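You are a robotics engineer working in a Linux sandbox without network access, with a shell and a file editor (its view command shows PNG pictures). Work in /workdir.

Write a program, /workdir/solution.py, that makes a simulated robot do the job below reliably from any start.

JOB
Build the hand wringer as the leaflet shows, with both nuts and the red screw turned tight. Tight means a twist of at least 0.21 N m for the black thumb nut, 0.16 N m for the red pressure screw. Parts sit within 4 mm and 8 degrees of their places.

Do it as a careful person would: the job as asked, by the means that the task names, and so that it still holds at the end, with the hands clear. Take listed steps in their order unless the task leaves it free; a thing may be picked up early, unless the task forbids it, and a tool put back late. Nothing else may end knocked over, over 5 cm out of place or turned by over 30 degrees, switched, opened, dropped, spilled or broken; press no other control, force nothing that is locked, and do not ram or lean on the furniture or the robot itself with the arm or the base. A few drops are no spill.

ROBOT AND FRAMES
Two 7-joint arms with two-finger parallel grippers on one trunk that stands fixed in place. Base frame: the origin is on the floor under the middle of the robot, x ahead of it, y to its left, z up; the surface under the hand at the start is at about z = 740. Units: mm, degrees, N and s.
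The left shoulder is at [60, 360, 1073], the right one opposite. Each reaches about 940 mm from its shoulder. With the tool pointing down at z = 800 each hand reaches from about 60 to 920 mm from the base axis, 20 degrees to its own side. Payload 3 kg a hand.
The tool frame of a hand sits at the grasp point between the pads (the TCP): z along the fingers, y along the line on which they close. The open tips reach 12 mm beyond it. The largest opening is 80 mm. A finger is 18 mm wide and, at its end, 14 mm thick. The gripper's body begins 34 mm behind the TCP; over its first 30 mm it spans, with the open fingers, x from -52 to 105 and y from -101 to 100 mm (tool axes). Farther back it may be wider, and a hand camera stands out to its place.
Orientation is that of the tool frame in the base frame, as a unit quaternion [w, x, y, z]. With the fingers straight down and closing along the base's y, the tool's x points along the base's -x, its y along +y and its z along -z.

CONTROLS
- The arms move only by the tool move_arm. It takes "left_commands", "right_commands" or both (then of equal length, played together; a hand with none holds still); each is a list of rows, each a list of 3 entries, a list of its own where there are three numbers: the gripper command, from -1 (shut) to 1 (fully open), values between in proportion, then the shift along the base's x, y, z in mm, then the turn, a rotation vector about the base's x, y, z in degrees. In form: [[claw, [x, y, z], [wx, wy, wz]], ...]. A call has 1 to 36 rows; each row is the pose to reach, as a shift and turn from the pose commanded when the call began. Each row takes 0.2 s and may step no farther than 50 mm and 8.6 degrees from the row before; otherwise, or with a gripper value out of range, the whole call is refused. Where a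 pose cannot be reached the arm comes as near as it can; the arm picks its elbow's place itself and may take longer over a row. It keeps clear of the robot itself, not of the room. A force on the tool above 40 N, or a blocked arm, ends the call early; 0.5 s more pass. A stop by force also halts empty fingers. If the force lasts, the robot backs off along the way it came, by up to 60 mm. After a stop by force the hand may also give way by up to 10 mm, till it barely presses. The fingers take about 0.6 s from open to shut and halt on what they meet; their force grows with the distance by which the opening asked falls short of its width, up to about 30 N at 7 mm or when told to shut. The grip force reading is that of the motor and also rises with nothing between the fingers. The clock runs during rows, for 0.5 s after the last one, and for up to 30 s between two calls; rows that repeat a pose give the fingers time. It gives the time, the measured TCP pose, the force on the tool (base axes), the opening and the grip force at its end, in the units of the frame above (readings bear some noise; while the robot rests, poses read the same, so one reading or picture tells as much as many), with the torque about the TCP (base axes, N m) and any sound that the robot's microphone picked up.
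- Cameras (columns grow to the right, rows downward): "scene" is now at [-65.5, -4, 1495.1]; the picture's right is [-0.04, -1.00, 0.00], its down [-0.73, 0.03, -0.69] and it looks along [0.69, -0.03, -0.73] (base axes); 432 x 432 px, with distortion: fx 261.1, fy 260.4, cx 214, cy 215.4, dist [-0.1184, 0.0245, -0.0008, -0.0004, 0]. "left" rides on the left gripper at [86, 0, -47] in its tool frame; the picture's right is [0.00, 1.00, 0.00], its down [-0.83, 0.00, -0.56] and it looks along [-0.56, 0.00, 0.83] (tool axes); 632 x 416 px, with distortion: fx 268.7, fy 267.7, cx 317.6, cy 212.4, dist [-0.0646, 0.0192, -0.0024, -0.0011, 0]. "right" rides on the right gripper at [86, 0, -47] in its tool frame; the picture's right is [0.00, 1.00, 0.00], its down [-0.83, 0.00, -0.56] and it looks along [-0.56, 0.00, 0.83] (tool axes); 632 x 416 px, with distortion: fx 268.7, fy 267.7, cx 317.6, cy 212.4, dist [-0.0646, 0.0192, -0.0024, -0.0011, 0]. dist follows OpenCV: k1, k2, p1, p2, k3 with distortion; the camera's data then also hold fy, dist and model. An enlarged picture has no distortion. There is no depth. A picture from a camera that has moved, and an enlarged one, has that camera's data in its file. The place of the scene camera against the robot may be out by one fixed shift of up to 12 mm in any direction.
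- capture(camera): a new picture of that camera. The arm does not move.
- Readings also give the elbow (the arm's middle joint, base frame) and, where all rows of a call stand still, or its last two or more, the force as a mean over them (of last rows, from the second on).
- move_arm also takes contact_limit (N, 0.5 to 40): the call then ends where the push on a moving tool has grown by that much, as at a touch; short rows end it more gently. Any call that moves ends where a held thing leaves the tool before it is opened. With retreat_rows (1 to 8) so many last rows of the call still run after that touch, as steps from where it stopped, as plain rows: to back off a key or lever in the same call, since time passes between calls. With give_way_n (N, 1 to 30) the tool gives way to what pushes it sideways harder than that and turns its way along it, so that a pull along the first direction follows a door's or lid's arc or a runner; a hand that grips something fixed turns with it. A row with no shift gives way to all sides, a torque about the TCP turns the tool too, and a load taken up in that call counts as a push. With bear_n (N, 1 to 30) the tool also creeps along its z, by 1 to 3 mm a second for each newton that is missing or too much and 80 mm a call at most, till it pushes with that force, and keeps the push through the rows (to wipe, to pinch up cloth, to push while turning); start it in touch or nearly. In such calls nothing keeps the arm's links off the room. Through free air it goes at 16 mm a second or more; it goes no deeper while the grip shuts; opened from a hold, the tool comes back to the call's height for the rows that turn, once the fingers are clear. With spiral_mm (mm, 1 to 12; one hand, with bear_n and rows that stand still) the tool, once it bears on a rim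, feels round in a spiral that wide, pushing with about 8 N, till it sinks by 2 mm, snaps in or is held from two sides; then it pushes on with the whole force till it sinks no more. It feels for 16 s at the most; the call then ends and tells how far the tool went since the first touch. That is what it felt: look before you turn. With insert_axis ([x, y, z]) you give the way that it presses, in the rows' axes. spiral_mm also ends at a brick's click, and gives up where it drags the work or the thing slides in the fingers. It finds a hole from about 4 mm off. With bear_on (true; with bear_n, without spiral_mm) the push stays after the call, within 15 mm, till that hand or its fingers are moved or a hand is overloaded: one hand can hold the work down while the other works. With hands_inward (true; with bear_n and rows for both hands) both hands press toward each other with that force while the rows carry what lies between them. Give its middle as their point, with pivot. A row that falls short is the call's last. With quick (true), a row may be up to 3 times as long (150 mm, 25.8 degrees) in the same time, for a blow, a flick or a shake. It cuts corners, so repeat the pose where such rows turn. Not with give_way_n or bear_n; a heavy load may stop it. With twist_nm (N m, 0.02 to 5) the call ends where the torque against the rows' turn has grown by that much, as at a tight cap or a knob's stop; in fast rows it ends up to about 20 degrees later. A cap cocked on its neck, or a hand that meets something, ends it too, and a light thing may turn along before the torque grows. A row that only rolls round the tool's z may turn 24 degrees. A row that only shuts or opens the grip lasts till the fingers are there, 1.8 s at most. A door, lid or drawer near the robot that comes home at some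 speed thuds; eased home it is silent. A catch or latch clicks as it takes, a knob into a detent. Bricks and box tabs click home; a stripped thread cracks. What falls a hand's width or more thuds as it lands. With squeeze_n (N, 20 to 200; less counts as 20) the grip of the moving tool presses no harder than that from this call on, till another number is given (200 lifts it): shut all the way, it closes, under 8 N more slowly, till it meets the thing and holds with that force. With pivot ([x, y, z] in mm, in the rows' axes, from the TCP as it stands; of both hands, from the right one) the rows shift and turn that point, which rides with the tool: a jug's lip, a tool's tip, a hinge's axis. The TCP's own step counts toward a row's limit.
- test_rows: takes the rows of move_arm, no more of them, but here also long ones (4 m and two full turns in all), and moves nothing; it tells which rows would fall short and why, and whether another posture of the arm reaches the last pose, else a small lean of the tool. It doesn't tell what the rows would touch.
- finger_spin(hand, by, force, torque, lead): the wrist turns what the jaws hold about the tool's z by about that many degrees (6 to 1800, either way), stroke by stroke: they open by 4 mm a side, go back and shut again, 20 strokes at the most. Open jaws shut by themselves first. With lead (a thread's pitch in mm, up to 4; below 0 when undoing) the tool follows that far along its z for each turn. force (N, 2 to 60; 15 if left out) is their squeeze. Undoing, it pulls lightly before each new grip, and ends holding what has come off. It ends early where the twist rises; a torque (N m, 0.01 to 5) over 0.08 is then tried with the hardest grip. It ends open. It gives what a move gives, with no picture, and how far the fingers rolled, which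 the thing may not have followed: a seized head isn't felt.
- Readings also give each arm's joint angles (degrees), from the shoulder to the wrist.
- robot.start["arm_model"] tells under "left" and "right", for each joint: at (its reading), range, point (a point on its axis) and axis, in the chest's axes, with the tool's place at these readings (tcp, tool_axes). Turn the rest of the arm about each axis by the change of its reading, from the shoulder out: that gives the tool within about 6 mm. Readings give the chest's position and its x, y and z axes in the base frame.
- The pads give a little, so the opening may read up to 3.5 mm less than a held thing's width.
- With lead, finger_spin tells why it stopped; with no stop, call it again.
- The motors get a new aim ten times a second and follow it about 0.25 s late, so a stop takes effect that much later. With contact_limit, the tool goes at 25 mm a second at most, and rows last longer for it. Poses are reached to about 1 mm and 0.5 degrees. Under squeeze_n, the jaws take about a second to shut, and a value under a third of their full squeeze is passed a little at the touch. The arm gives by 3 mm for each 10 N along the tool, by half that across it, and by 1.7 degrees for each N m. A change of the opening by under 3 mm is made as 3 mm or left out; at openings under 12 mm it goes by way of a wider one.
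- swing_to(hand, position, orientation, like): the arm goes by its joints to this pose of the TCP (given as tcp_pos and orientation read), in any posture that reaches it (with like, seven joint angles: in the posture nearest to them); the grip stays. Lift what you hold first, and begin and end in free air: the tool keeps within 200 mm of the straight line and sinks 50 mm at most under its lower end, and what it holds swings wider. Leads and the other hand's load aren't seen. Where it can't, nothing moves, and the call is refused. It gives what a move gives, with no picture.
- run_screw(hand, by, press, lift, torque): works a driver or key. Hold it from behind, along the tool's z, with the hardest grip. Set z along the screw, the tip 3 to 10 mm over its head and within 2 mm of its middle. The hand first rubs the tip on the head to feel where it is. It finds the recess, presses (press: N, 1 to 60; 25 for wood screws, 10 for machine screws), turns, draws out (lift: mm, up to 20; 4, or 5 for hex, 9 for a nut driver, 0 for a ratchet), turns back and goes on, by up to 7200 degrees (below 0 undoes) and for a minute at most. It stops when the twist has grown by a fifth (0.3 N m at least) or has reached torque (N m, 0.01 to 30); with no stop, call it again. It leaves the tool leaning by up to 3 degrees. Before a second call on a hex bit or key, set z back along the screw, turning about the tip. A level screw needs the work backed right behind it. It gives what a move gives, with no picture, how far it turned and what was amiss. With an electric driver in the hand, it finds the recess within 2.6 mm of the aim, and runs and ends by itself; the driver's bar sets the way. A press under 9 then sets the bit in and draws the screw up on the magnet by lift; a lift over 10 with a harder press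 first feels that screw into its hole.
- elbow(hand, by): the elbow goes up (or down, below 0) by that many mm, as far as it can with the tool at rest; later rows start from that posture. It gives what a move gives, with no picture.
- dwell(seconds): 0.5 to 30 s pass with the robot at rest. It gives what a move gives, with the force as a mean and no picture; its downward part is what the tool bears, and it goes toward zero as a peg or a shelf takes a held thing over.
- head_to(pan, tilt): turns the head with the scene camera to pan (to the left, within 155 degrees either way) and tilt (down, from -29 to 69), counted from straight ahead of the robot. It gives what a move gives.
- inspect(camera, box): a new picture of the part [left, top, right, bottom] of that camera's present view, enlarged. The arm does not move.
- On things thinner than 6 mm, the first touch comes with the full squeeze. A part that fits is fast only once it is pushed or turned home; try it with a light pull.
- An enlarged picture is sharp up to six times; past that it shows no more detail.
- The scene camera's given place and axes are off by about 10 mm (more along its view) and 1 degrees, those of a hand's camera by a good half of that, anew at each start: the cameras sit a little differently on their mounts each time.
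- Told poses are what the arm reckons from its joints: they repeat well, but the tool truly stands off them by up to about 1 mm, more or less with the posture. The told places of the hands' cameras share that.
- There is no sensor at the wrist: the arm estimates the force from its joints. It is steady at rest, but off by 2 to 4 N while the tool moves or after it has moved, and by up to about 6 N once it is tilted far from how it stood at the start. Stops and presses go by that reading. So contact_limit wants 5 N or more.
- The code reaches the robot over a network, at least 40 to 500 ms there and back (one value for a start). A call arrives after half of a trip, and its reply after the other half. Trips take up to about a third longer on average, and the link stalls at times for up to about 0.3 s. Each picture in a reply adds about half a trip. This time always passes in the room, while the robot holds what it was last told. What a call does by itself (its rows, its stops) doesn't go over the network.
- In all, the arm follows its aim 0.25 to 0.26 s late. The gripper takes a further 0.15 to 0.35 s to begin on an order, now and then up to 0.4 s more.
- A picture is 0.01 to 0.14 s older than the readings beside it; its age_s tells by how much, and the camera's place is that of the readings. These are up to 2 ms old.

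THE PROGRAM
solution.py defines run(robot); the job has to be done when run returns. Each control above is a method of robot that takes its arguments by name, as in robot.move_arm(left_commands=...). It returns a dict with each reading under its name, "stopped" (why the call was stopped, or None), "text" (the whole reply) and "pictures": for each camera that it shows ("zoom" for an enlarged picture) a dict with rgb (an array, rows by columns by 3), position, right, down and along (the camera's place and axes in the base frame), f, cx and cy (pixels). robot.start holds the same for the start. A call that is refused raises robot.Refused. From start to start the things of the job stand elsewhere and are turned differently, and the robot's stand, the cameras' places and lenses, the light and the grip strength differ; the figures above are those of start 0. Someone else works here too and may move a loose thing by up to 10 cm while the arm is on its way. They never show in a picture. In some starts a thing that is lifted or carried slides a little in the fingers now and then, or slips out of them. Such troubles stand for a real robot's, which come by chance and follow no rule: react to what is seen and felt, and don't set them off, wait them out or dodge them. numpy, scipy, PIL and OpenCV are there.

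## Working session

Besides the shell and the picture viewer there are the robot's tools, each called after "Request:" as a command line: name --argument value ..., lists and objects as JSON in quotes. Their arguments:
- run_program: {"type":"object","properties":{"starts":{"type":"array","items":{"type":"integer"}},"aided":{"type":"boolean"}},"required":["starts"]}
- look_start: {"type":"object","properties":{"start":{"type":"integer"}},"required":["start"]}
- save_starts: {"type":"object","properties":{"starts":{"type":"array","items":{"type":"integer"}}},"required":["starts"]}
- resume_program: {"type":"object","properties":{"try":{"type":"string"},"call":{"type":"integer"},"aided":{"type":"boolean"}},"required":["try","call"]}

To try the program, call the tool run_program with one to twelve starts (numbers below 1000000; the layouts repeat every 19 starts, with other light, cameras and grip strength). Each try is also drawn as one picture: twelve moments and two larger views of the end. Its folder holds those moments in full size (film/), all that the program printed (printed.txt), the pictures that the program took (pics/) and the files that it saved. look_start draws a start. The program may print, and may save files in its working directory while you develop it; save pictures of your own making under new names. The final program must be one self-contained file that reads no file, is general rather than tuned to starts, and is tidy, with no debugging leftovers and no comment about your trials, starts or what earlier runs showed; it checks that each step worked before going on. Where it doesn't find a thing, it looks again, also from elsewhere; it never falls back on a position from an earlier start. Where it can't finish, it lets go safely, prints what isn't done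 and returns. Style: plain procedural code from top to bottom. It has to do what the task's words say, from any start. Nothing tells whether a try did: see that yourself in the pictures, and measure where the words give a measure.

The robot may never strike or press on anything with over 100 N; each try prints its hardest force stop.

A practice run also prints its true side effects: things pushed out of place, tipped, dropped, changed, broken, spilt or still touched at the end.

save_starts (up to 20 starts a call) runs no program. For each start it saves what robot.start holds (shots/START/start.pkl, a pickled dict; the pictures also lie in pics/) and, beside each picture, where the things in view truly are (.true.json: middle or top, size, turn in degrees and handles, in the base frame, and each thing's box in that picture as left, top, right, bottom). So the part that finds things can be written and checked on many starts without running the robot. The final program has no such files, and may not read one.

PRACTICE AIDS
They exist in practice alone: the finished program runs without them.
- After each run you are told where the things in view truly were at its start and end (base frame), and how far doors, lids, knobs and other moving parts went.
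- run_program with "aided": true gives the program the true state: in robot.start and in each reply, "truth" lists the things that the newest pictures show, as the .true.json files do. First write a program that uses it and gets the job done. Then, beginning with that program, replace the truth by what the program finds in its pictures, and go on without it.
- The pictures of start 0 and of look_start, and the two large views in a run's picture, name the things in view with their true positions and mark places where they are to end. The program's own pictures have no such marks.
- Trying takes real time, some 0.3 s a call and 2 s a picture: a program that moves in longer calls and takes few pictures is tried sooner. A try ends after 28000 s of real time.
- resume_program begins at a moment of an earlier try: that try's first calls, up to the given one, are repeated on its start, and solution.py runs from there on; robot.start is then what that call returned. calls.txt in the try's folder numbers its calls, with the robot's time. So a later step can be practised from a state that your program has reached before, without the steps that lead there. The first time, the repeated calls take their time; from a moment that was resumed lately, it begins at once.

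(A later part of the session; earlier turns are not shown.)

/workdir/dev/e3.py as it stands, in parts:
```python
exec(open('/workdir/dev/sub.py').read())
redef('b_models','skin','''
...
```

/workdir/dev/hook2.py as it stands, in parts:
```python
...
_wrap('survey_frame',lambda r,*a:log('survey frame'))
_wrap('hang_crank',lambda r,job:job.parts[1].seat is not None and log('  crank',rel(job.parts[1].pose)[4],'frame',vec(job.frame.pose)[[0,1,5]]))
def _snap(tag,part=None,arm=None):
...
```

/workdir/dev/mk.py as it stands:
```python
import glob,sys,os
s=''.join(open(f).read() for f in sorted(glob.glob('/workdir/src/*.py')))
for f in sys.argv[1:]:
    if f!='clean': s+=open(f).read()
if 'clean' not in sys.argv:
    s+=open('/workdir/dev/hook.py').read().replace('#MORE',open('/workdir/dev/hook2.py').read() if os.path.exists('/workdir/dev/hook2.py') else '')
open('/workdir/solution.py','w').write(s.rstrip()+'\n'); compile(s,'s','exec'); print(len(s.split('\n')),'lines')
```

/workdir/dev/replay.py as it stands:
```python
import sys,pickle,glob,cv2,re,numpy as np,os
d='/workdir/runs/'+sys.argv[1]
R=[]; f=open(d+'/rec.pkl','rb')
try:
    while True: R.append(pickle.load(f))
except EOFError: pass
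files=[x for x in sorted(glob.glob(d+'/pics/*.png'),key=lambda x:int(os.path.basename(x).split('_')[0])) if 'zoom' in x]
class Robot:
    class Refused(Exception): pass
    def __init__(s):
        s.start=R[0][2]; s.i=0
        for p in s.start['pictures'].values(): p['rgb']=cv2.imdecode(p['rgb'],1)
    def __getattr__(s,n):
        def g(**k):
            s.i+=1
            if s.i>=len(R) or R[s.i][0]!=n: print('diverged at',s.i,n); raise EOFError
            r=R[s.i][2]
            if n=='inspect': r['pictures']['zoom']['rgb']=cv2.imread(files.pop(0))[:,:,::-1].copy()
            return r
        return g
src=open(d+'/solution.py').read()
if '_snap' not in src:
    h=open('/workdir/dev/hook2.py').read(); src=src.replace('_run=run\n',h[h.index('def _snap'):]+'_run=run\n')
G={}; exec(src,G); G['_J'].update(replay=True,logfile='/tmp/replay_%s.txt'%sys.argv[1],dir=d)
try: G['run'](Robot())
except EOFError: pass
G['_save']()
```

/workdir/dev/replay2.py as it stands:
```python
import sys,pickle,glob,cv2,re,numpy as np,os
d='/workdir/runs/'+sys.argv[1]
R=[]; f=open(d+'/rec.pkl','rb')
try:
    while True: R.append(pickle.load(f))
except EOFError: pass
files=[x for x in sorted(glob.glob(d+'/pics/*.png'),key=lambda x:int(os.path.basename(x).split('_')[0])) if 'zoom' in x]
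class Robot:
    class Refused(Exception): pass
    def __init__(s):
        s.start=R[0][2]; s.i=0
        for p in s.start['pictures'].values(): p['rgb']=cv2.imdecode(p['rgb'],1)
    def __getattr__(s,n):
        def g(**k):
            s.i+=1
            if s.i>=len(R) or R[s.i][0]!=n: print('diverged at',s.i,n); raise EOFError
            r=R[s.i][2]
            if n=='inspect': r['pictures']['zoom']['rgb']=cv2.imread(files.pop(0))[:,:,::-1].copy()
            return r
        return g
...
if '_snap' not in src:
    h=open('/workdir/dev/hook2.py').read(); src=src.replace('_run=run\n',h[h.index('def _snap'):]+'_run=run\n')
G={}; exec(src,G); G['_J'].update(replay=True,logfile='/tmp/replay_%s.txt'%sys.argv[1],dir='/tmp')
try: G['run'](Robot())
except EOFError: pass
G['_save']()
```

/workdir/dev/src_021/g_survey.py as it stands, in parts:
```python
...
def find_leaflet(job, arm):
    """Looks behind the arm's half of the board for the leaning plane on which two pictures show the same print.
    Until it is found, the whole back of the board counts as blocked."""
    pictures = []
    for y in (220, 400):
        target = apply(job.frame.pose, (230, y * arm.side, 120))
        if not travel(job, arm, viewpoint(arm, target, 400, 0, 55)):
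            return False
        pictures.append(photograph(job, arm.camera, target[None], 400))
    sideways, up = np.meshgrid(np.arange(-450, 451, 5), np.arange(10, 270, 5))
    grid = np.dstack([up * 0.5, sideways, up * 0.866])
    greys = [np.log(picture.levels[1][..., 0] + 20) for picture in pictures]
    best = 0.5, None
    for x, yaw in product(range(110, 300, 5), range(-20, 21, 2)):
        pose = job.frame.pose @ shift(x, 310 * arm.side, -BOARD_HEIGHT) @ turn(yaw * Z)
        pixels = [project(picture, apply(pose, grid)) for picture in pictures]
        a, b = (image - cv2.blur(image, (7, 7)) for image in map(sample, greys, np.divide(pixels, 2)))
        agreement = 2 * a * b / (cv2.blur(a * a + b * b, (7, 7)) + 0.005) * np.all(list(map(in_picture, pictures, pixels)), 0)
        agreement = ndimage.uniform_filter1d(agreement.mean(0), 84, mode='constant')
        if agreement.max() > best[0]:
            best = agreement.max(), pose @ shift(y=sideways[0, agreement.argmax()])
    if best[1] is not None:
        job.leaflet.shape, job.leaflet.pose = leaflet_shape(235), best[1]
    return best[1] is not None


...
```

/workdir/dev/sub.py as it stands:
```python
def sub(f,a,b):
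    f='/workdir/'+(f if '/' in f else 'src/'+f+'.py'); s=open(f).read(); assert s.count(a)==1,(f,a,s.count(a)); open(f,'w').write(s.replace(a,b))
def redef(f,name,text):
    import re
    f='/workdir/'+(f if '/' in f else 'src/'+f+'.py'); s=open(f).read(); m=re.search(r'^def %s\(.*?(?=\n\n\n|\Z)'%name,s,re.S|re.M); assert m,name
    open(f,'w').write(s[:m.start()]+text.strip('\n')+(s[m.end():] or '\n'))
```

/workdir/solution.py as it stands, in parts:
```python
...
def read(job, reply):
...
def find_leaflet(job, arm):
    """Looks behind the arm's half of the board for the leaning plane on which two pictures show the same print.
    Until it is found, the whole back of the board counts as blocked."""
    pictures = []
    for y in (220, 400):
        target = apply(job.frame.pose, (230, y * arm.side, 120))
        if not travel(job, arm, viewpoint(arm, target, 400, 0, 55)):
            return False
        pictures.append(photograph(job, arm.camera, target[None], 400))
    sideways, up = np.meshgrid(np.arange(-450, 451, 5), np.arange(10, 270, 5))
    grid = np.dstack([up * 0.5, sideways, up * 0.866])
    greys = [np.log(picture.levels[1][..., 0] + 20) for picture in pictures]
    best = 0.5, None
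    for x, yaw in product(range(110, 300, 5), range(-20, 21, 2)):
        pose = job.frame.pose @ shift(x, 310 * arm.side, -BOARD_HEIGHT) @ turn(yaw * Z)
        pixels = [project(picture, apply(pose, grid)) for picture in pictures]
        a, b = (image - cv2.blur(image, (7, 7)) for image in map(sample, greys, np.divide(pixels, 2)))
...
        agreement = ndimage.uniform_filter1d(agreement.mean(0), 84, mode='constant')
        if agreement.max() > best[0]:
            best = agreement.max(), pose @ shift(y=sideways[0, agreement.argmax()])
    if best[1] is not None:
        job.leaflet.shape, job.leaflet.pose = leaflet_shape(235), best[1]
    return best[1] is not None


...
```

```bash
cd /workdir && cat > /tmp/e.py <<'E'
exec(open('/workdir/dev/sub.py').read())
sub('g_survey','''        agreement = 2 * a * b / (cv2.blur(a * a + b * b, (7, 7)) + 0.005) * np.all(list(map(in_picture, pictures, pixels)), 0)''',
'''        shown = np.all(list(map(in_picture, pictures, pixels)), 0)
        agreement = shown * 2 * a * b / (cv2.blur(a * a + b * b, (7, 7)) + 0.005)''')
E
python3 /tmp/e.py; python3 dev/mk.py
sed -e "s#src=open(d+'/solution.py').read()#src=open('/workdir/solution.py').read()#" -e "s#dir=d)#dir='/tmp')#" dev/replay.py > dev/replay2.py
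rm -f /tmp/replay_026*; (OMP_NUM_THREADS=1 python3 dev/replay2.py 026_start215 & OMP_NUM_THREADS=1 python3 dev/replay2.py 026_start218; wait); for s in 215 218; do head -8 /tmp/replay_026_start$s.txt | cut -c1-130; tail -2 /tmp/replay_026_start$s.txt | cut -c1-200; done
```

```text
1728 lines
Traceback (most recent call last):
  File "<string>", line 1721, in run
  File "<string>", line 1631, in run
  File "<string>", line 1674, in f
TypeError: <lambda>() takes 2 positional arguments but 3 were given

Traceback (most recent call last):
  File "<string>", line 1721, in run
  File "<string>", line 1631, in run
  File "<string>", line 1674, in f
TypeError: <lambda>() takes 2 positional arguments but 3 were given

   6.9 #5 frame [616.7   14.36 749.     0.     0.     0.98] [0.95 1.   1.07] 2.5
  34.9 #17 survey frame
  40.3 #19     elbow left [2.3, -37.2, -19.0, 147.5, -12.2, 68.5, -68.4] 
  63.9 #31 survey frame
  63.9 #31 calibrated [614.56   0.47 748.44   0.     0.1   -0.03] (array([-1.78,  2.83,  3.47,  0.17, -0.21,  0.12]), array([0.92,
  71.0 #35 leaflet True [ 144.1 -394.8   -9.     0.     0.    -4. ]
  71.0 #35 stock 105.3 [('drip gutt', [-90.0, -433.0, -1.0]), ('crank rol', [-150.0, 16.0, 22.0]), ('apron boa', [-96.0, 396.0, 7.
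 103.8 #37     elbow left [-11.0, -35.3, -7.5, 147.7, -4.6, 67.4, -75.7] 

 301.0 #136 end cpu 137.601325207
   5.9 #5 frame [560.69  43.33 749.     0.     0.     0.25] [0.96 1.   1.07] 2.5
  21.6 #11     elbow left [24.5, -14.4, -25.7, 142.7, -14.0, 37.1, -160.7] 
  29.1 #16     elbow left [32.5, -22.3, -12.6, 144.9, 4.8, 50.0, -52.4] 
  33.1 #19 survey frame
  38.2 #21     elbow left [-9.3, -35.2, -9.0, 147.6, -5.5, 67.5, -74.5] 
  42.1 #23     elbow right [-1.1, -33.8, 7.7, 153.5, 5.6, 66.6, 2.5] 
  61.4 #34 survey frame
  61.4 #34 calibrated [565.58  49.74 747.19   0.    -0.07  -0.  ] (array([ 2.2 ,  2.87, 10.48,  0.16, -0.64, -0.56]), array([0.98,

 280.3 #146 end cpu 137.408236111
```

```bash
cd /workdir && sed -i "s/_wrap('hang_crank',lambda r,job:/_wrap('hang_crank',lambda r,job,*a:/" dev/hook2.py && python3 dev/mk.py
```

```text
1728 lines
```

Request:
run_program --starts '[300,301,302,303,304,305,306,307,308,309,310,311]'

```text
start 300: the program ran to its end; ended at 2089 s after 1019 calls; force stops 2, the hardest at 343 N; side effects: none; picture: runs/029_start300/film.png
truly, at the start (base frame, mm): drip gutter middle [425.0, -435.0, 761.0], turned 0.0 degrees; crank roller middle [344.0, -22.0, 765.0], turned -90.0 degrees; plain roller middle [425.0, 226.0, 770.0], turned 0.0 degrees; bearing block middle [600.0, 400.0, 764.0], turned -90.0 degrees; red spring middle [600.0, 280.0, 761.0], turned -90.0 degrees; apron board middle [420.0, 315.0, 759.0], turned 0.0 degrees; bearing block middle [600.0, 340.0, 764.0], turned -90.0 degrees; red spring middle [600.0, 225.0, 761.0], turned -90.0 degrees; apron board middle [420.0, 397.0, 759.0], turned 0.0 degrees; black pressure beam middle [403.0, -270.0, 761.0], turned 180.0 degrees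; green top bar middle [425.0, -342.0, 766.0], turned 0.0 degrees; black thumb nut middle [543.0, -208.0, 756.0], turned 131.0 degrees; black thumb nut middle [600.0, -340.0, 756.0], turned -90.0 degrees; red pressure screw middle [581.0, -482.0, 775.0], turned 4.0 degrees; wringer leaflet middle [798.0, -260.0, 873.0], turned -89.0 degrees; wringer frame middle [515.0, 0.0, 860.0], turned -90.0 degrees
truly, at the end (base frame, mm): drip gutter middle [515.0, 1.0, 772.0], turned 90.0 degrees; crank roller middle [519.0, -39.0, 806.0], turned -90.0 degrees; plain roller middle [515.0, -1.0, 869.0], turned 90.0 degrees; bearing block middle [514.0, 128.0, 889.0], turned 90.0 degrees; red spring middle [514.0, -129.0, 907.0], turned -72.0 degrees; apron board middle [576.0, 0.0, 838.0], turned -90.0 degrees; bearing block middle [514.0, -128.0, 890.0], turned -90.0 degrees; red spring middle [515.0, 128.0, 906.0], turned -144.0 degrees; apron board middle [452.0, 0.0, 838.0], turned -90.0 degrees; black pressure beam middle [515.0, 0.0, 925.0], turned -90.0 degrees; green top bar middle [516.0, 1.0, 956.0], turned 90.0 degrees; black thumb nut middle [529.0, -202.0, 756.0], turned 136.0 degrees; black thumb nut middle [537.0, 128.0, 968.0], turned -30.0 degrees; red pressure screw middle [581.0, -482.0, 775.0], turned 3.0 degrees; screw holder middle [595.0, -430.0, 769.0], turned -90.0 degrees
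Stopped: the thumb nut is nowhere to be seen
Not done: thumb nut, pressure screw

start 301: the program ran to its end; ended at 1666 s after 800 calls; force stops 0; side effects: none; picture: runs/029_start301/film.png
truly, at the start (base frame, mm): drip gutter middle [425.0, -435.0, 761.0], turned 0.0 degrees; crank roller middle [344.0, -22.0, 765.0], turned -90.0 degrees; plain roller middle [425.0, 226.0, 770.0], turned 0.0 degrees; bearing block middle [600.0, 400.0, 764.0], turned -90.0 degrees; red spring middle [600.0, 280.0, 761.0], turned -90.0 degrees; apron board middle [420.0, 315.0, 759.0], turned 0.0 degrees; bearing block middle [600.0, 340.0, 764.0], turned -90.0 degrees; red spring middle [600.0, 225.0, 761.0], turned -90.0 degrees; apron board middle [420.0, 397.0, 759.0], turned 0.0 degrees; black pressure beam middle [425.0, -260.0, 761.0], turned 0.0 degrees; green top bar middle [425.0, -342.0, 766.0], turned 0.0 degrees; black thumb nut middle [599.0, -291.0, 756.0], turned -105.0 degrees; black thumb nut middle [600.0, -340.0, 756.0], turned -90.0 degrees; red pressure screw middle [582.0, -462.0, 769.0], turned 83.0 degrees; wringer frame middle [515.0, 0.0, 860.0], turned -90.0 degrees; blue work board middle [450.0, -20.0, 747.0], turned -90.0 degrees
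truly, at the end (base frame, mm): drip gutter middle [515.0, 0.0, 772.0], turned 90.0 degrees; crank roller middle [515.0, -37.0, 805.0], turned -90.0 degrees; plain roller middle [516.0, 0.0, 869.0], turned 90.0 degrees; bearing block middle [515.0, 128.0, 889.0], turned 90.0 degrees; red spring middle [513.0, -128.0, 906.0], turned -72.0 degrees; apron board middle [453.0, 0.0, 838.0], turned -90.0 degrees; bearing block middle [515.0, -128.0, 889.0], turned -90.0 degrees; red spring middle [514.0, 128.0, 906.0], turned -145.0 degrees; apron board middle [577.0, 0.0, 838.0], turned -90.0 degrees; black pressure beam middle [514.0, 1.0, 925.0], turned 90.0 degrees; green top bar middle [516.0, 0.0, 956.0], turned 90.0 degrees; black thumb nut middle [538.0, 128.0, 968.0], turned -64.0 degrees; black thumb nut middle [493.0, -128.0, 968.0], turned -68.0 degrees; red pressure screw middle [516.0, 0.0, 964.0], turned 61.0 degrees; screw holder middle [595.0, -430.0, 769.0], turned -90.0 degrees
The wringer is built.

start 302: the program ran to its end; ended at 565 s after 293 calls; force stops 0; side effects: none; picture: runs/029_start302/film.png
truly, at the start (base frame, mm): drip gutter middle [575.0, -385.0, 761.0], turned 0.0 degrees; crank roller middle [494.0, 28.0, 765.0], turned -90.0 degrees; plain roller middle [575.0, 276.0, 770.0], turned 0.0 degrees; bearing block middle [750.0, 450.0, 764.0], turned -90.0 degrees; red spring middle [750.0, 330.0, 761.0], turned -90.0 degrees; apron board middle [570.0, 365.0, 759.0], turned 0.0 degrees; bearing block middle [750.0, 390.0, 764.0], turned -90.0 degrees; red spring middle [750.0, 275.0, 761.0], turned -90.0 degrees; apron board middle [570.0, 447.0, 759.0], turned 0.0 degrees; black pressure beam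 middle [575.0, -210.0, 761.0], turned 0.0 degrees; green top bar middle [575.0, -292.0, 766.0], turned 0.0 degrees; black thumb nut middle [764.0, -187.0, 756.0], turned -96.0 degrees; black thumb nut middle [751.0, -242.0, 756.0], turned -55.0 degrees; red pressure screw middle [745.0, -380.0, 784.0], turned -90.0 degrees; wringer frame middle [665.0, 50.0, 860.0], turned -90.0 degrees; screw holder middle [745.0, -380.0, 769.0], turned -90.0 degrees
truly, at the end (base frame, mm): drip gutter middle [665.0, 50.0, 772.0], turned 90.0 degrees; crank roller middle [669.0, 13.0, 806.0], turned -90.0 degrees; plain roller middle [575.0, 276.0, 770.0], turned 0.0 degrees; bearing block middle [750.0, 450.0, 764.0], turned -90.0 degrees; red spring middle [750.0, 330.0, 761.0], turned -90.0 degrees; apron board middle [570.0, 365.0, 759.0], turned 0.0 degrees; bearing block middle [750.0, 390.0, 764.0], turned -90.0 degrees; red spring middle [750.0, 275.0, 761.0], turned -90.0 degrees; apron board middle [727.0, 49.0, 838.0], turned -90.0 degrees; black pressure beam middle [575.0, -210.0, 761.0], turned 0.0 degrees; green top bar middle [575.0, -292.0, 766.0], turned 0.0 degrees; black thumb nut middle [764.0, -187.0, 756.0], turned -96.0 degrees; black thumb nut middle [751.0, -242.0, 756.0], turned -55.0 degrees; red pressure screw middle [745.0, -380.0, 784.0], turned -90.0 degrees
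Stopped: the apron board would not go into its place
Not done: apron board, plain roller, bearing block, bearing block, red spring, red spring, pressure beam, top bar, thumb nut, thumb nut, pressure screw

start 303: the program ran to its end; ended at 1938 s after 844 calls; force stops 0; side effects: none; picture: runs/029_start303/film.png
truly, at the start (base frame, mm): drip gutter middle [475.0, -385.0, 761.0], turned 0.0 degrees; crank roller middle [394.0, 28.0, 765.0], turned -90.0 degrees; plain roller middle [475.0, 276.0, 770.0], turned 0.0 degrees; bearing block middle [671.0, 468.0, 764.0], turned 43.0 degrees; red spring middle [650.0, 330.0, 761.0], turned -90.0 degrees; apron board middle [470.0, 365.0, 759.0], turned 0.0 degrees; bearing block middle [650.0, 390.0, 764.0], turned -90.0 degrees; red spring middle [650.0, 275.0, 761.0], turned -90.0 degrees; apron board middle [470.0, 447.0, 759.0], turned 0.0 degrees; black pressure beam middle [409.0, -214.0, 761.0], turned 177.0 degrees; green top bar middle [475.0, -292.0, 766.0], turned 0.0 degrees; black thumb nut middle [650.0, -230.0, 756.0], turned -90.0 degrees; black thumb nut middle [648.0, -181.0, 756.0], turned -28.0 degrees; red pressure screw middle [639.0, -424.0, 773.0], turned 90.0 degrees; wringer frame middle [565.0, 50.0, 860.0], turned -90.0 degrees; screw holder middle [645.0, -379.0, 769.0], turned -89.0 degrees
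truly, at the end (base frame, mm): drip gutter middle [564.0, 50.0, 772.0], turned 90.0 degrees; crank roller middle [564.0, 13.0, 805.0], turned -90.0 degrees; plain roller middle [564.0, 50.0, 869.0], turned 90.0 degrees; bearing block middle [565.0, 178.0, 889.0], turned -90.0 degrees; red spring middle [567.0, 179.0, 906.0], turned 89.0 degrees; apron board middle [626.0, 50.0, 838.0], turned -90.0 degrees; bearing block middle [565.0, -78.0, 889.0], turned -90.0 degrees; red spring middle [566.0, -78.0, 906.0], turned -93.0 degrees; apron board middle [502.0, 50.0, 838.0], turned -90.0 degrees; black pressure beam middle [565.0, 50.0, 925.0], turned -90.0 degrees; green top bar middle [565.0, 50.0, 956.0], turned 90.0 degrees; black thumb nut middle [587.0, 178.0, 968.0], turned 168.0 degrees; black thumb nut middle [542.0, -78.0, 968.0], turned 175.0 degrees; red pressure screw middle [565.0, 50.0, 964.0], turned -56.0 degrees; screw holder middle [650.0, -366.0, 769.0], turned -103.0 degrees
The wringer is built.

start 304: the program ran to its end; ended at 1783 s after 716 calls; force stops 1, the hardest at 40 N; side effects: none; picture: runs/029_start304/film.png
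truly, at the start (base frame, mm): drip gutter middle [425.0, -435.0, 761.0], turned 0.0 degrees; crank roller middle [344.0, -22.0, 765.0], turned -90.0 degrees; plain roller middle [425.0, 226.0, 770.0], turned 0.0 degrees; bearing block middle [602.0, 416.0, 764.0], turned 47.0 degrees; red spring middle [600.0, 280.0, 761.0], turned -90.0 degrees; apron board middle [420.0, 315.0, 759.0], turned 0.0 degrees; bearing block middle [600.0, 340.0, 764.0], turned -90.0 degrees; red spring middle [600.0, 225.0, 761.0], turned -90.0 degrees; apron board middle [420.0, 397.0, 759.0], turned 0.0 degrees; black pressure beam middle [425.0, -260.0, 761.0], turned 0.0 degrees; green top bar middle [425.0, -342.0, 766.0], turned 0.0 degrees; black thumb nut middle [602.0, -244.0, 756.0], turned 22.0 degrees; black thumb nut middle [600.0, -340.0, 756.0], turned -90.0 degrees; red pressure screw middle [595.0, -430.0, 784.0], turned -90.0 degrees; screw holder middle [595.0, -430.0, 769.0], turned -90.0 degrees; wringer leaflet middle [812.0, -352.0, 873.0], turned -90.0 degrees
truly, at the end (base frame, mm): drip gutter middle [515.0, 1.0, 772.0], turned 90.0 degrees; crank roller middle [519.0, -37.0, 806.0], turned -90.0 degrees; plain roller middle [514.0, -1.0, 869.0], turned 90.0 degrees; bearing block middle [515.0, 128.0, 889.0], turned -90.0 degrees; red spring middle [515.0, -128.0, 906.0], turned -75.0 degrees; apron board middle [452.0, 0.0, 838.0], turned -90.0 degrees; bearing block middle [515.0, -128.0, 889.0], turned -90.0 degrees; red spring middle [516.0, 128.0, 906.0], turned -120.0 degrees; apron board middle [576.0, 1.0, 838.0], turned -90.0 degrees; black pressure beam middle [515.0, 0.0, 925.0], turned 90.0 degrees; green top bar middle [515.0, -1.0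, 956.0], turned 90.0 degrees; black thumb nut middle [537.0, 128.0, 968.0], turned -70.0 degrees; black thumb nut middle [492.0, -128.0, 968.0], turned 61.0 degrees; red pressure screw middle [515.0, -1.0, 964.0], turned 1.0 degrees; screw holder middle [595.0, -430.0, 769.0], turned -90.0 degrees
The wringer is built.

start 305: the program ran to its end; ended at 2100 s after 938 calls; force stops 0; side effects: none; picture: runs/029_start305/film.png
truly, at the start (base frame, mm): drip gutter middle [425.0, -435.0, 761.0], turned 0.0 degrees; crank roller middle [344.0, -22.0, 765.0], turned -90.0 degrees; plain roller middle [425.0, 226.0, 770.0], turned 0.0 degrees; bearing block middle [650.0, 445.0, 758.0], turned 3.0 degrees; red spring middle [600.0, 280.0, 761.0], turned -90.0 degrees; apron board middle [420.0, 315.0, 759.0], turned 0.0 degrees; bearing block middle [600.0, 340.0, 764.0], turned -90.0 degrees; red spring middle [600.0, 225.0, 761.0], turned -90.0 degrees; apron board middle [420.0, 397.0, 759.0], turned 0.0 degrees; black pressure beam middle [425.0, -260.0, 761.0], turned 0.0 degrees; green top bar middle [425.0, -342.0, 766.0], turned 0.0 degrees; black thumb nut middle [600.0, -280.0, 756.0], turned -90.0 degrees; black thumb nut middle [611.0, -211.0, 756.0], turned -98.0 degrees; red pressure screw middle [595.0, -430.0, 784.0], turned -90.0 degrees; screw holder middle [595.0, -430.0, 769.0], turned -90.0 degrees; wringer frame middle [515.0, 0.0, 860.0], turned -90.0 degrees
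truly, at the end (base frame, mm): drip gutter middle [515.0, 1.0, 772.0], turned 90.0 degrees; crank roller middle [516.0, -37.0, 805.0], turned -90.0 degrees; plain roller middle [516.0, 1.0, 869.0], turned 90.0 degrees; bearing block middle [516.0, 128.0, 890.0], turned -90.0 degrees; red spring middle [515.0, -128.0, 906.0], turned -58.0 degrees; apron board middle [454.0, 0.0, 838.0], turned -90.0 degrees; bearing block middle [516.0, -128.0, 889.0], turned -90.0 degrees; red spring middle [516.0, 129.0, 907.0], turned 100.0 degrees; apron board middle [577.0, 2.0, 838.0], turned -90.0 degrees; black pressure beam middle [514.0, 1.0, 925.0], turned 90.0 degrees; green top bar middle [515.0, -1.0, 956.0], turned 90.0 degrees; black thumb nut middle [493.0, -128.0, 968.0], turned 124.0 degrees; black thumb nut middle [538.0, 128.0, 968.0], turned 141.0 degrees; red pressure screw middle [515.0, -1.0, 964.0], turned 8.0 degrees; screw holder middle [595.0, -430.0, 769.0], turned -90.0 degrees
The wringer is built.

start 306: the program ran to its end; ended at 1756 s after 807 calls; force stops 0; side effects: none; picture: runs/029_start306/film.png
truly, at the start (base frame, mm): drip gutter middle [425.0, -485.0, 761.0], turned 0.0 degrees; crank roller middle [344.0, -72.0, 765.0], turned -90.0 degrees; plain roller middle [425.0, 176.0, 770.0], turned 0.0 degrees; bearing block middle [600.0, 350.0, 764.0], turned -90.0 degrees; red spring middle [600.0, 230.0, 761.0], turned -90.0 degrees; apron board middle [420.0, 265.0, 759.0], turned 0.0 degrees; bearing block middle [600.0, 290.0, 764.0], turned -90.0 degrees; red spring middle [600.0, 175.0, 761.0], turned -90.0 degrees; apron board middle [420.0, 347.0, 759.0], turned 0.0 degrees; black pressure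 beam middle [425.0, -310.0, 761.0], turned 0.0 degrees; green top bar middle [425.0, -392.0, 766.0], turned 0.0 degrees; black thumb nut middle [600.0, -330.0, 756.0], turned -90.0 degrees; black thumb nut middle [615.0, -423.0, 756.0], turned -128.0 degrees; red pressure screw middle [595.0, -480.0, 784.0], turned -90.0 degrees; screw holder middle [595.0, -480.0, 769.0], turned -90.0 degrees; wringer leaflet middle [793.0, -445.0, 873.0], turned -87.0 degrees
truly, at the end (base frame, mm): drip gutter middle [515.0, -49.0, 772.0], turned 90.0 degrees; crank roller middle [514.0, -88.0, 805.0], turned -90.0 degrees; plain roller middle [516.0, -49.0, 869.0], turned 90.0 degrees; bearing block middle [515.0, 78.0, 890.0], turned 90.0 degrees; red spring middle [514.0, -178.0, 907.0], turned -71.0 degrees; apron board middle [453.0, -50.0, 838.0], turned -90.0 degrees; bearing block middle [515.0, -178.0, 890.0], turned -91.0 degrees; red spring middle [516.0, 78.0, 907.0], turned -121.0 degrees; apron board middle [577.0, -50.0, 838.0], turned -90.0 degrees; black pressure beam middle [514.0, -48.0, 925.0], turned 90.0 degrees; green top bar middle [516.0, -50.0, 956.0], turned 90.0 degrees; black thumb nut middle [537.0, 78.0, 968.0], turned -17.0 degrees; black thumb nut middle [492.0, -178.0, 968.0], turned 16.0 degrees; red pressure screw middle [516.0, -50.0, 964.0], turned 4.0 degrees; screw holder middle [595.0, -480.0, 769.0], turned -90.0 degrees
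The wringer is built.

start 307: the program ran to its end; ended at 1779 s after 762 calls; force stops 0; side effects: none; picture: runs/029_start307/film.png
truly, at the start (base frame, mm): drip gutter middle [525.0, -435.0, 761.0], turned 0.0 degrees; crank roller middle [444.0, -22.0, 765.0], turned -90.0 degrees; plain roller middle [525.0, 226.0, 770.0], turned 0.0 degrees; bearing block middle [700.0, 400.0, 764.0], turned -90.0 degrees; red spring middle [700.0, 280.0, 761.0], turned -90.0 degrees; apron board middle [520.0, 315.0, 759.0], turned 0.0 degrees; bearing block middle [700.0, 340.0, 764.0], turned -90.0 degrees; red spring middle [700.0, 225.0, 761.0], turned -90.0 degrees; apron board middle [520.0, 397.0, 759.0], turned 0.0 degrees; black pressure beam middle [525.0, -260.0, 761.0], turned 0.0 degrees; green top bar middle [525.0, -342.0, 766.0], turned 0.0 degrees; black thumb nut middle [702.0, -206.0, 756.0], turned -15.0 degrees; black thumb nut middle [700.0, -340.0, 756.0], turned -90.0 degrees; red pressure screw middle [695.0, -430.0, 784.0], turned -90.0 degrees; wringer frame middle [615.0, 0.0, 860.0], turned -90.0 degrees; blue work board middle [550.0, -20.0, 747.0], turned -90.0 degrees
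truly, at the end (base frame, mm): drip gutter middle [614.0, 0.0, 772.0], turned 90.0 degrees; crank roller middle [614.0, -38.0, 805.0], turned -90.0 degrees; plain roller middle [614.0, 1.0, 869.0], turned 90.0 degrees; bearing block middle [616.0, -128.0, 890.0], turned -90.0 degrees; red spring middle [617.0, -128.0, 907.0], turned -72.0 degrees; apron board middle [677.0, -1.0, 838.0], turned -90.0 degrees; bearing block middle [616.0, 128.0, 890.0], turned 90.0 degrees; red spring middle [616.0, 128.0, 907.0], turned 65.0 degrees; apron board middle [553.0, 1.0, 838.0], turned -90.0 degrees; black pressure beam middle [616.0, -1.0, 925.0], turned 90.0 degrees; green top bar middle [615.0, -1.0, 956.0], turned 90.0 degrees; black thumb nut middle [638.0, 128.0, 968.0], turned 152.0 degrees; black thumb nut middle [593.0, -128.0, 968.0], turned -43.0 degrees; red pressure screw middle [615.0, -1.0, 964.0], turned -12.0 degrees; screw holder middle [695.0, -430.0, 769.0], turned -90.0 degrees
The wringer is built.

start 308: the program ran to its end; ended at 1528 s after 748 calls; force stops 0; side effects: none; picture: runs/029_start308/film.png
truly, at the start (base frame, mm): drip gutter middle [380.0, -481.0, 761.0], turned 177.0 degrees; crank roller middle [394.0, -72.0, 765.0], turned -90.0 degrees; plain roller middle [475.0, 176.0, 770.0], turned 0.0 degrees; bearing block middle [650.0, 350.0, 764.0], turned -90.0 degrees; red spring middle [650.0, 230.0, 761.0], turned -90.0 degrees; apron board middle [470.0, 265.0, 759.0], turned 0.0 degrees; bearing block middle [650.0, 290.0, 764.0], turned -90.0 degrees; red spring middle [650.0, 175.0, 761.0], turned -90.0 degrees; apron board middle [470.0, 347.0, 759.0], turned 0.0 degrees; black pressure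 beam middle [475.0, -310.0, 761.0], turned 0.0 degrees; green top bar middle [475.0, -392.0, 766.0], turned 0.0 degrees; black thumb nut middle [651.0, -285.0, 756.0], turned -55.0 degrees; black thumb nut middle [650.0, -390.0, 756.0], turned -90.0 degrees; red pressure screw middle [658.0, -512.0, 780.0], turned -146.0 degrees; wringer frame middle [565.0, -50.0, 860.0], turned -90.0 degrees; blue work board middle [500.0, -70.0, 747.0], turned -90.0 degrees
truly, at the end (base frame, mm): drip gutter middle [564.0, -50.0, 772.0], turned -90.0 degrees; crank roller middle [566.0, -87.0, 805.0], turned -90.0 degrees; plain roller middle [566.0, -49.0, 869.0], turned 90.0 degrees; bearing block middle [565.0, 79.0, 889.0], turned 90.0 degrees; red spring middle [563.0, -178.0, 906.0], turned -72.0 degrees; apron board middle [626.0, -50.0, 838.0], turned -90.0 degrees; bearing block middle [565.0, -178.0, 889.0], turned -90.0 degrees; red spring middle [565.0, 79.0, 906.0], turned -114.0 degrees; apron board middle [502.0, -50.0, 838.0], turned -90.0 degrees; black pressure beam middle [565.0, -50.0, 925.0], turned 90.0 degrees; green top bar middle [565.0, -50.0, 956.0], turned 90.0 degrees; black thumb nut middle [543.0, -178.0, 968.0], turned 14.0 degrees; black thumb nut middle [588.0, 78.0, 968.0], turned -31.0 degrees; red pressure screw middle [565.0, -50.0, 964.0], turned -75.0 degrees; screw holder middle [645.0, -480.0, 769.0], turned -90.0 degrees
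The wringer is built.

start 309: the program ran to its end; ended at 2201 s after 982 calls; force stops 0; side effects: none; picture: runs/029_start309/film.png
truly, at the start (base frame, mm): drip gutter middle [425.0, -435.0, 761.0], turned 0.0 degrees; crank roller middle [344.0, -22.0, 765.0], turned -90.0 degrees; plain roller middle [425.0, 226.0, 770.0], turned 0.0 degrees; bearing block middle [600.0, 400.0, 764.0], turned -90.0 degrees; red spring middle [600.0, 280.0, 761.0], turned -90.0 degrees; apron board middle [420.0, 315.0, 759.0], turned 0.0 degrees; bearing block middle [600.0, 340.0, 764.0], turned -90.0 degrees; red spring middle [600.0, 225.0, 761.0], turned -90.0 degrees; apron board middle [420.0, 397.0, 759.0], turned 0.0 degrees; black pressure beam middle [425.0, -260.0, 761.0], turned 0.0 degrees; green top bar middle [425.0, -342.0, 766.0], turned 0.0 degrees; black thumb nut middle [598.0, -246.0, 756.0], turned 92.0 degrees; black thumb nut middle [600.0, -340.0, 756.0], turned -90.0 degrees; red pressure screw middle [582.0, -486.0, 775.0], turned -175.0 degrees; wringer frame middle [515.0, 0.0, 860.0], turned -90.0 degrees; wringer leaflet middle [808.0, -367.0, 873.0], turned -94.0 degrees
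truly, at the end (base frame, mm): drip gutter middle [515.0, 0.0, 772.0], turned 90.0 degrees; crank roller middle [519.0, -37.0, 806.0], turned -90.0 degrees; plain roller middle [514.0, 0.0, 869.0], turned 90.0 degrees; bearing block middle [515.0, -128.0, 889.0], turned -90.0 degrees; red spring middle [516.0, -128.0, 906.0], turned -84.0 degrees; apron board middle [576.0, 0.0, 838.0], turned -90.0 degrees; bearing block middle [515.0, 128.0, 889.0], turned 90.0 degrees; red spring middle [516.0, 128.0, 906.0], turned -113.0 degrees; apron board middle [454.0, 0.0, 838.0], turned -90.0 degrees; black pressure beam middle [516.0, 0.0, 925.0], turned 90.0 degrees; green top bar middle [516.0, 0.0, 956.0], turned 90.0 degrees; black thumb nut middle [537.0, 128.0, 968.0], turned -4.0 degrees; black thumb nut middle [493.0, -128.0, 968.0], turned -51.0 degrees; red pressure screw middle [516.0, 0.0, 964.0], turned 67.0 degrees; screw holder middle [595.0, -429.0, 769.0], turned -89.0 degrees
The wringer is built.

start 310: the program ran to its end; ended at 1808 s after 896 calls; force stops 0; side effects: none; picture: runs/029_start310/film.png
truly, at the start (base frame, mm): drip gutter middle [525.0, -435.0, 761.0], turned 0.0 degrees; crank roller middle [444.0, -22.0, 765.0], turned -90.0 degrees; plain roller middle [525.0, 226.0, 770.0], turned 0.0 degrees; bearing block middle [727.0, 428.0, 764.0], turned 92.0 degrees; red spring middle [700.0, 280.0, 761.0], turned -90.0 degrees; apron board middle [520.0, 315.0, 759.0], turned 0.0 degrees; bearing block middle [700.0, 340.0, 764.0], turned -90.0 degrees; red spring middle [700.0, 225.0, 761.0], turned -90.0 degrees; apron board middle [520.0, 397.0, 759.0], turned 0.0 degrees; black pressure beam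 middle [525.0, -260.0, 761.0], turned 0.0 degrees; green top bar middle [525.0, -342.0, 766.0], turned 0.0 degrees; black thumb nut middle [695.0, -259.0, 756.0], turned 88.0 degrees; black thumb nut middle [705.0, -370.0, 756.0], turned -14.0 degrees; red pressure screw middle [674.0, -492.0, 769.0], turned -106.0 degrees; wringer frame middle [615.0, 0.0, 860.0], turned -90.0 degrees; blue work board middle [550.0, -20.0, 747.0], turned -90.0 degrees
truly, at the end (base frame, mm): drip gutter middle [614.0, 0.0, 772.0], turned 90.0 degrees; crank roller middle [615.0, -39.0, 805.0], turned -90.0 degrees; plain roller middle [616.0, 0.0, 869.0], turned 90.0 degrees; bearing block middle [615.0, -127.0, 889.0], turned 90.0 degrees; red spring middle [614.0, -128.0, 906.0], turned -73.0 degrees; apron board middle [676.0, 1.0, 838.0], turned -90.0 degrees; bearing block middle [615.0, 128.0, 889.0], turned 90.0 degrees; red spring middle [615.0, 128.0, 906.0], turned 70.0 degrees; apron board middle [552.0, 0.0, 838.0], turned -90.0 degrees; black pressure beam middle [615.0, 0.0, 925.0], turned 90.0 degrees; green top bar middle [615.0, 0.0, 956.0], turned 90.0 degrees; black thumb nut middle [592.0, -128.0, 968.0], turned -5.0 degrees; black thumb nut middle [637.0, 128.0, 968.0], turned 49.0 degrees; red pressure screw middle [615.0, 0.0, 964.0], turned -25.0 degrees; screw holder middle [695.0, -430.0, 769.0], turned -90.0 degrees
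The wringer is built.

start 311: the program ran to its end; ended at 1969 s after 902 calls; force stops 0; side effects: none; picture: runs/029_start311/film.png
truly, at the start (base frame, mm): drip gutter middle [475.0, -385.0, 761.0], turned 0.0 degrees; crank roller middle [394.0, 28.0, 765.0], turned -90.0 degrees; plain roller middle [475.0, 276.0, 770.0], turned 0.0 degrees; bearing block middle [650.0, 450.0, 764.0], turned -90.0 degrees; red spring middle [650.0, 330.0, 761.0], turned -90.0 degrees; apron board middle [470.0, 365.0, 759.0], turned 0.0 degrees; bearing block middle [650.0, 390.0, 764.0], turned -90.0 degrees; red spring middle [650.0, 275.0, 761.0], turned -90.0 degrees; apron board middle [470.0, 447.0, 759.0], turned 0.0 degrees; black pressure beam middle [475.0, -210.0, 761.0], turned 0.0 degrees; green top bar middle [475.0, -292.0, 766.0], turned 0.0 degrees; black thumb nut middle [667.0, -216.0, 756.0], turned 8.0 degrees; black thumb nut middle [660.0, -162.0, 756.0], turned 169.0 degrees; red pressure screw middle [628.0, -409.0, 769.0], turned 87.0 degrees; wringer frame middle [565.0, 50.0, 860.0], turned -90.0 degrees; blue work board middle [500.0, 30.0, 747.0], turned -90.0 degrees
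truly, at the end (base frame, mm): drip gutter middle [565.0, 50.0, 772.0], turned 90.0 degrees; crank roller middle [566.0, 12.0, 805.0], turned -90.0 degrees; plain roller middle [566.0, 51.0, 869.0], turned 90.0 degrees; bearing block middle [564.0, -78.0, 889.0], turned -90.0 degrees; red spring middle [563.0, -78.0, 906.0], turned -85.0 degrees; apron board middle [503.0, 50.0, 838.0], turned -90.0 degrees; bearing block middle [564.0, 178.0, 889.0], turned 90.0 degrees; red spring middle [565.0, 178.0, 906.0], turned 60.0 degrees; apron board middle [626.0, 50.0, 838.0], turned -90.0 degrees; black pressure beam middle [565.0, 51.0, 925.0], turned 90.0 degrees; green top bar middle [565.0, 49.0, 956.0], turned 90.0 degrees; black thumb nut middle [542.0, -78.0, 968.0], turned 179.0 degrees; black thumb nut middle [587.0, 178.0, 968.0], turned 102.0 degrees; red pressure screw middle [565.0, 49.0, 964.0], turned 25.0 degrees; screw holder middle [645.0, -380.0, 769.0], turned -90.0 degrees
The wringer is built.
```

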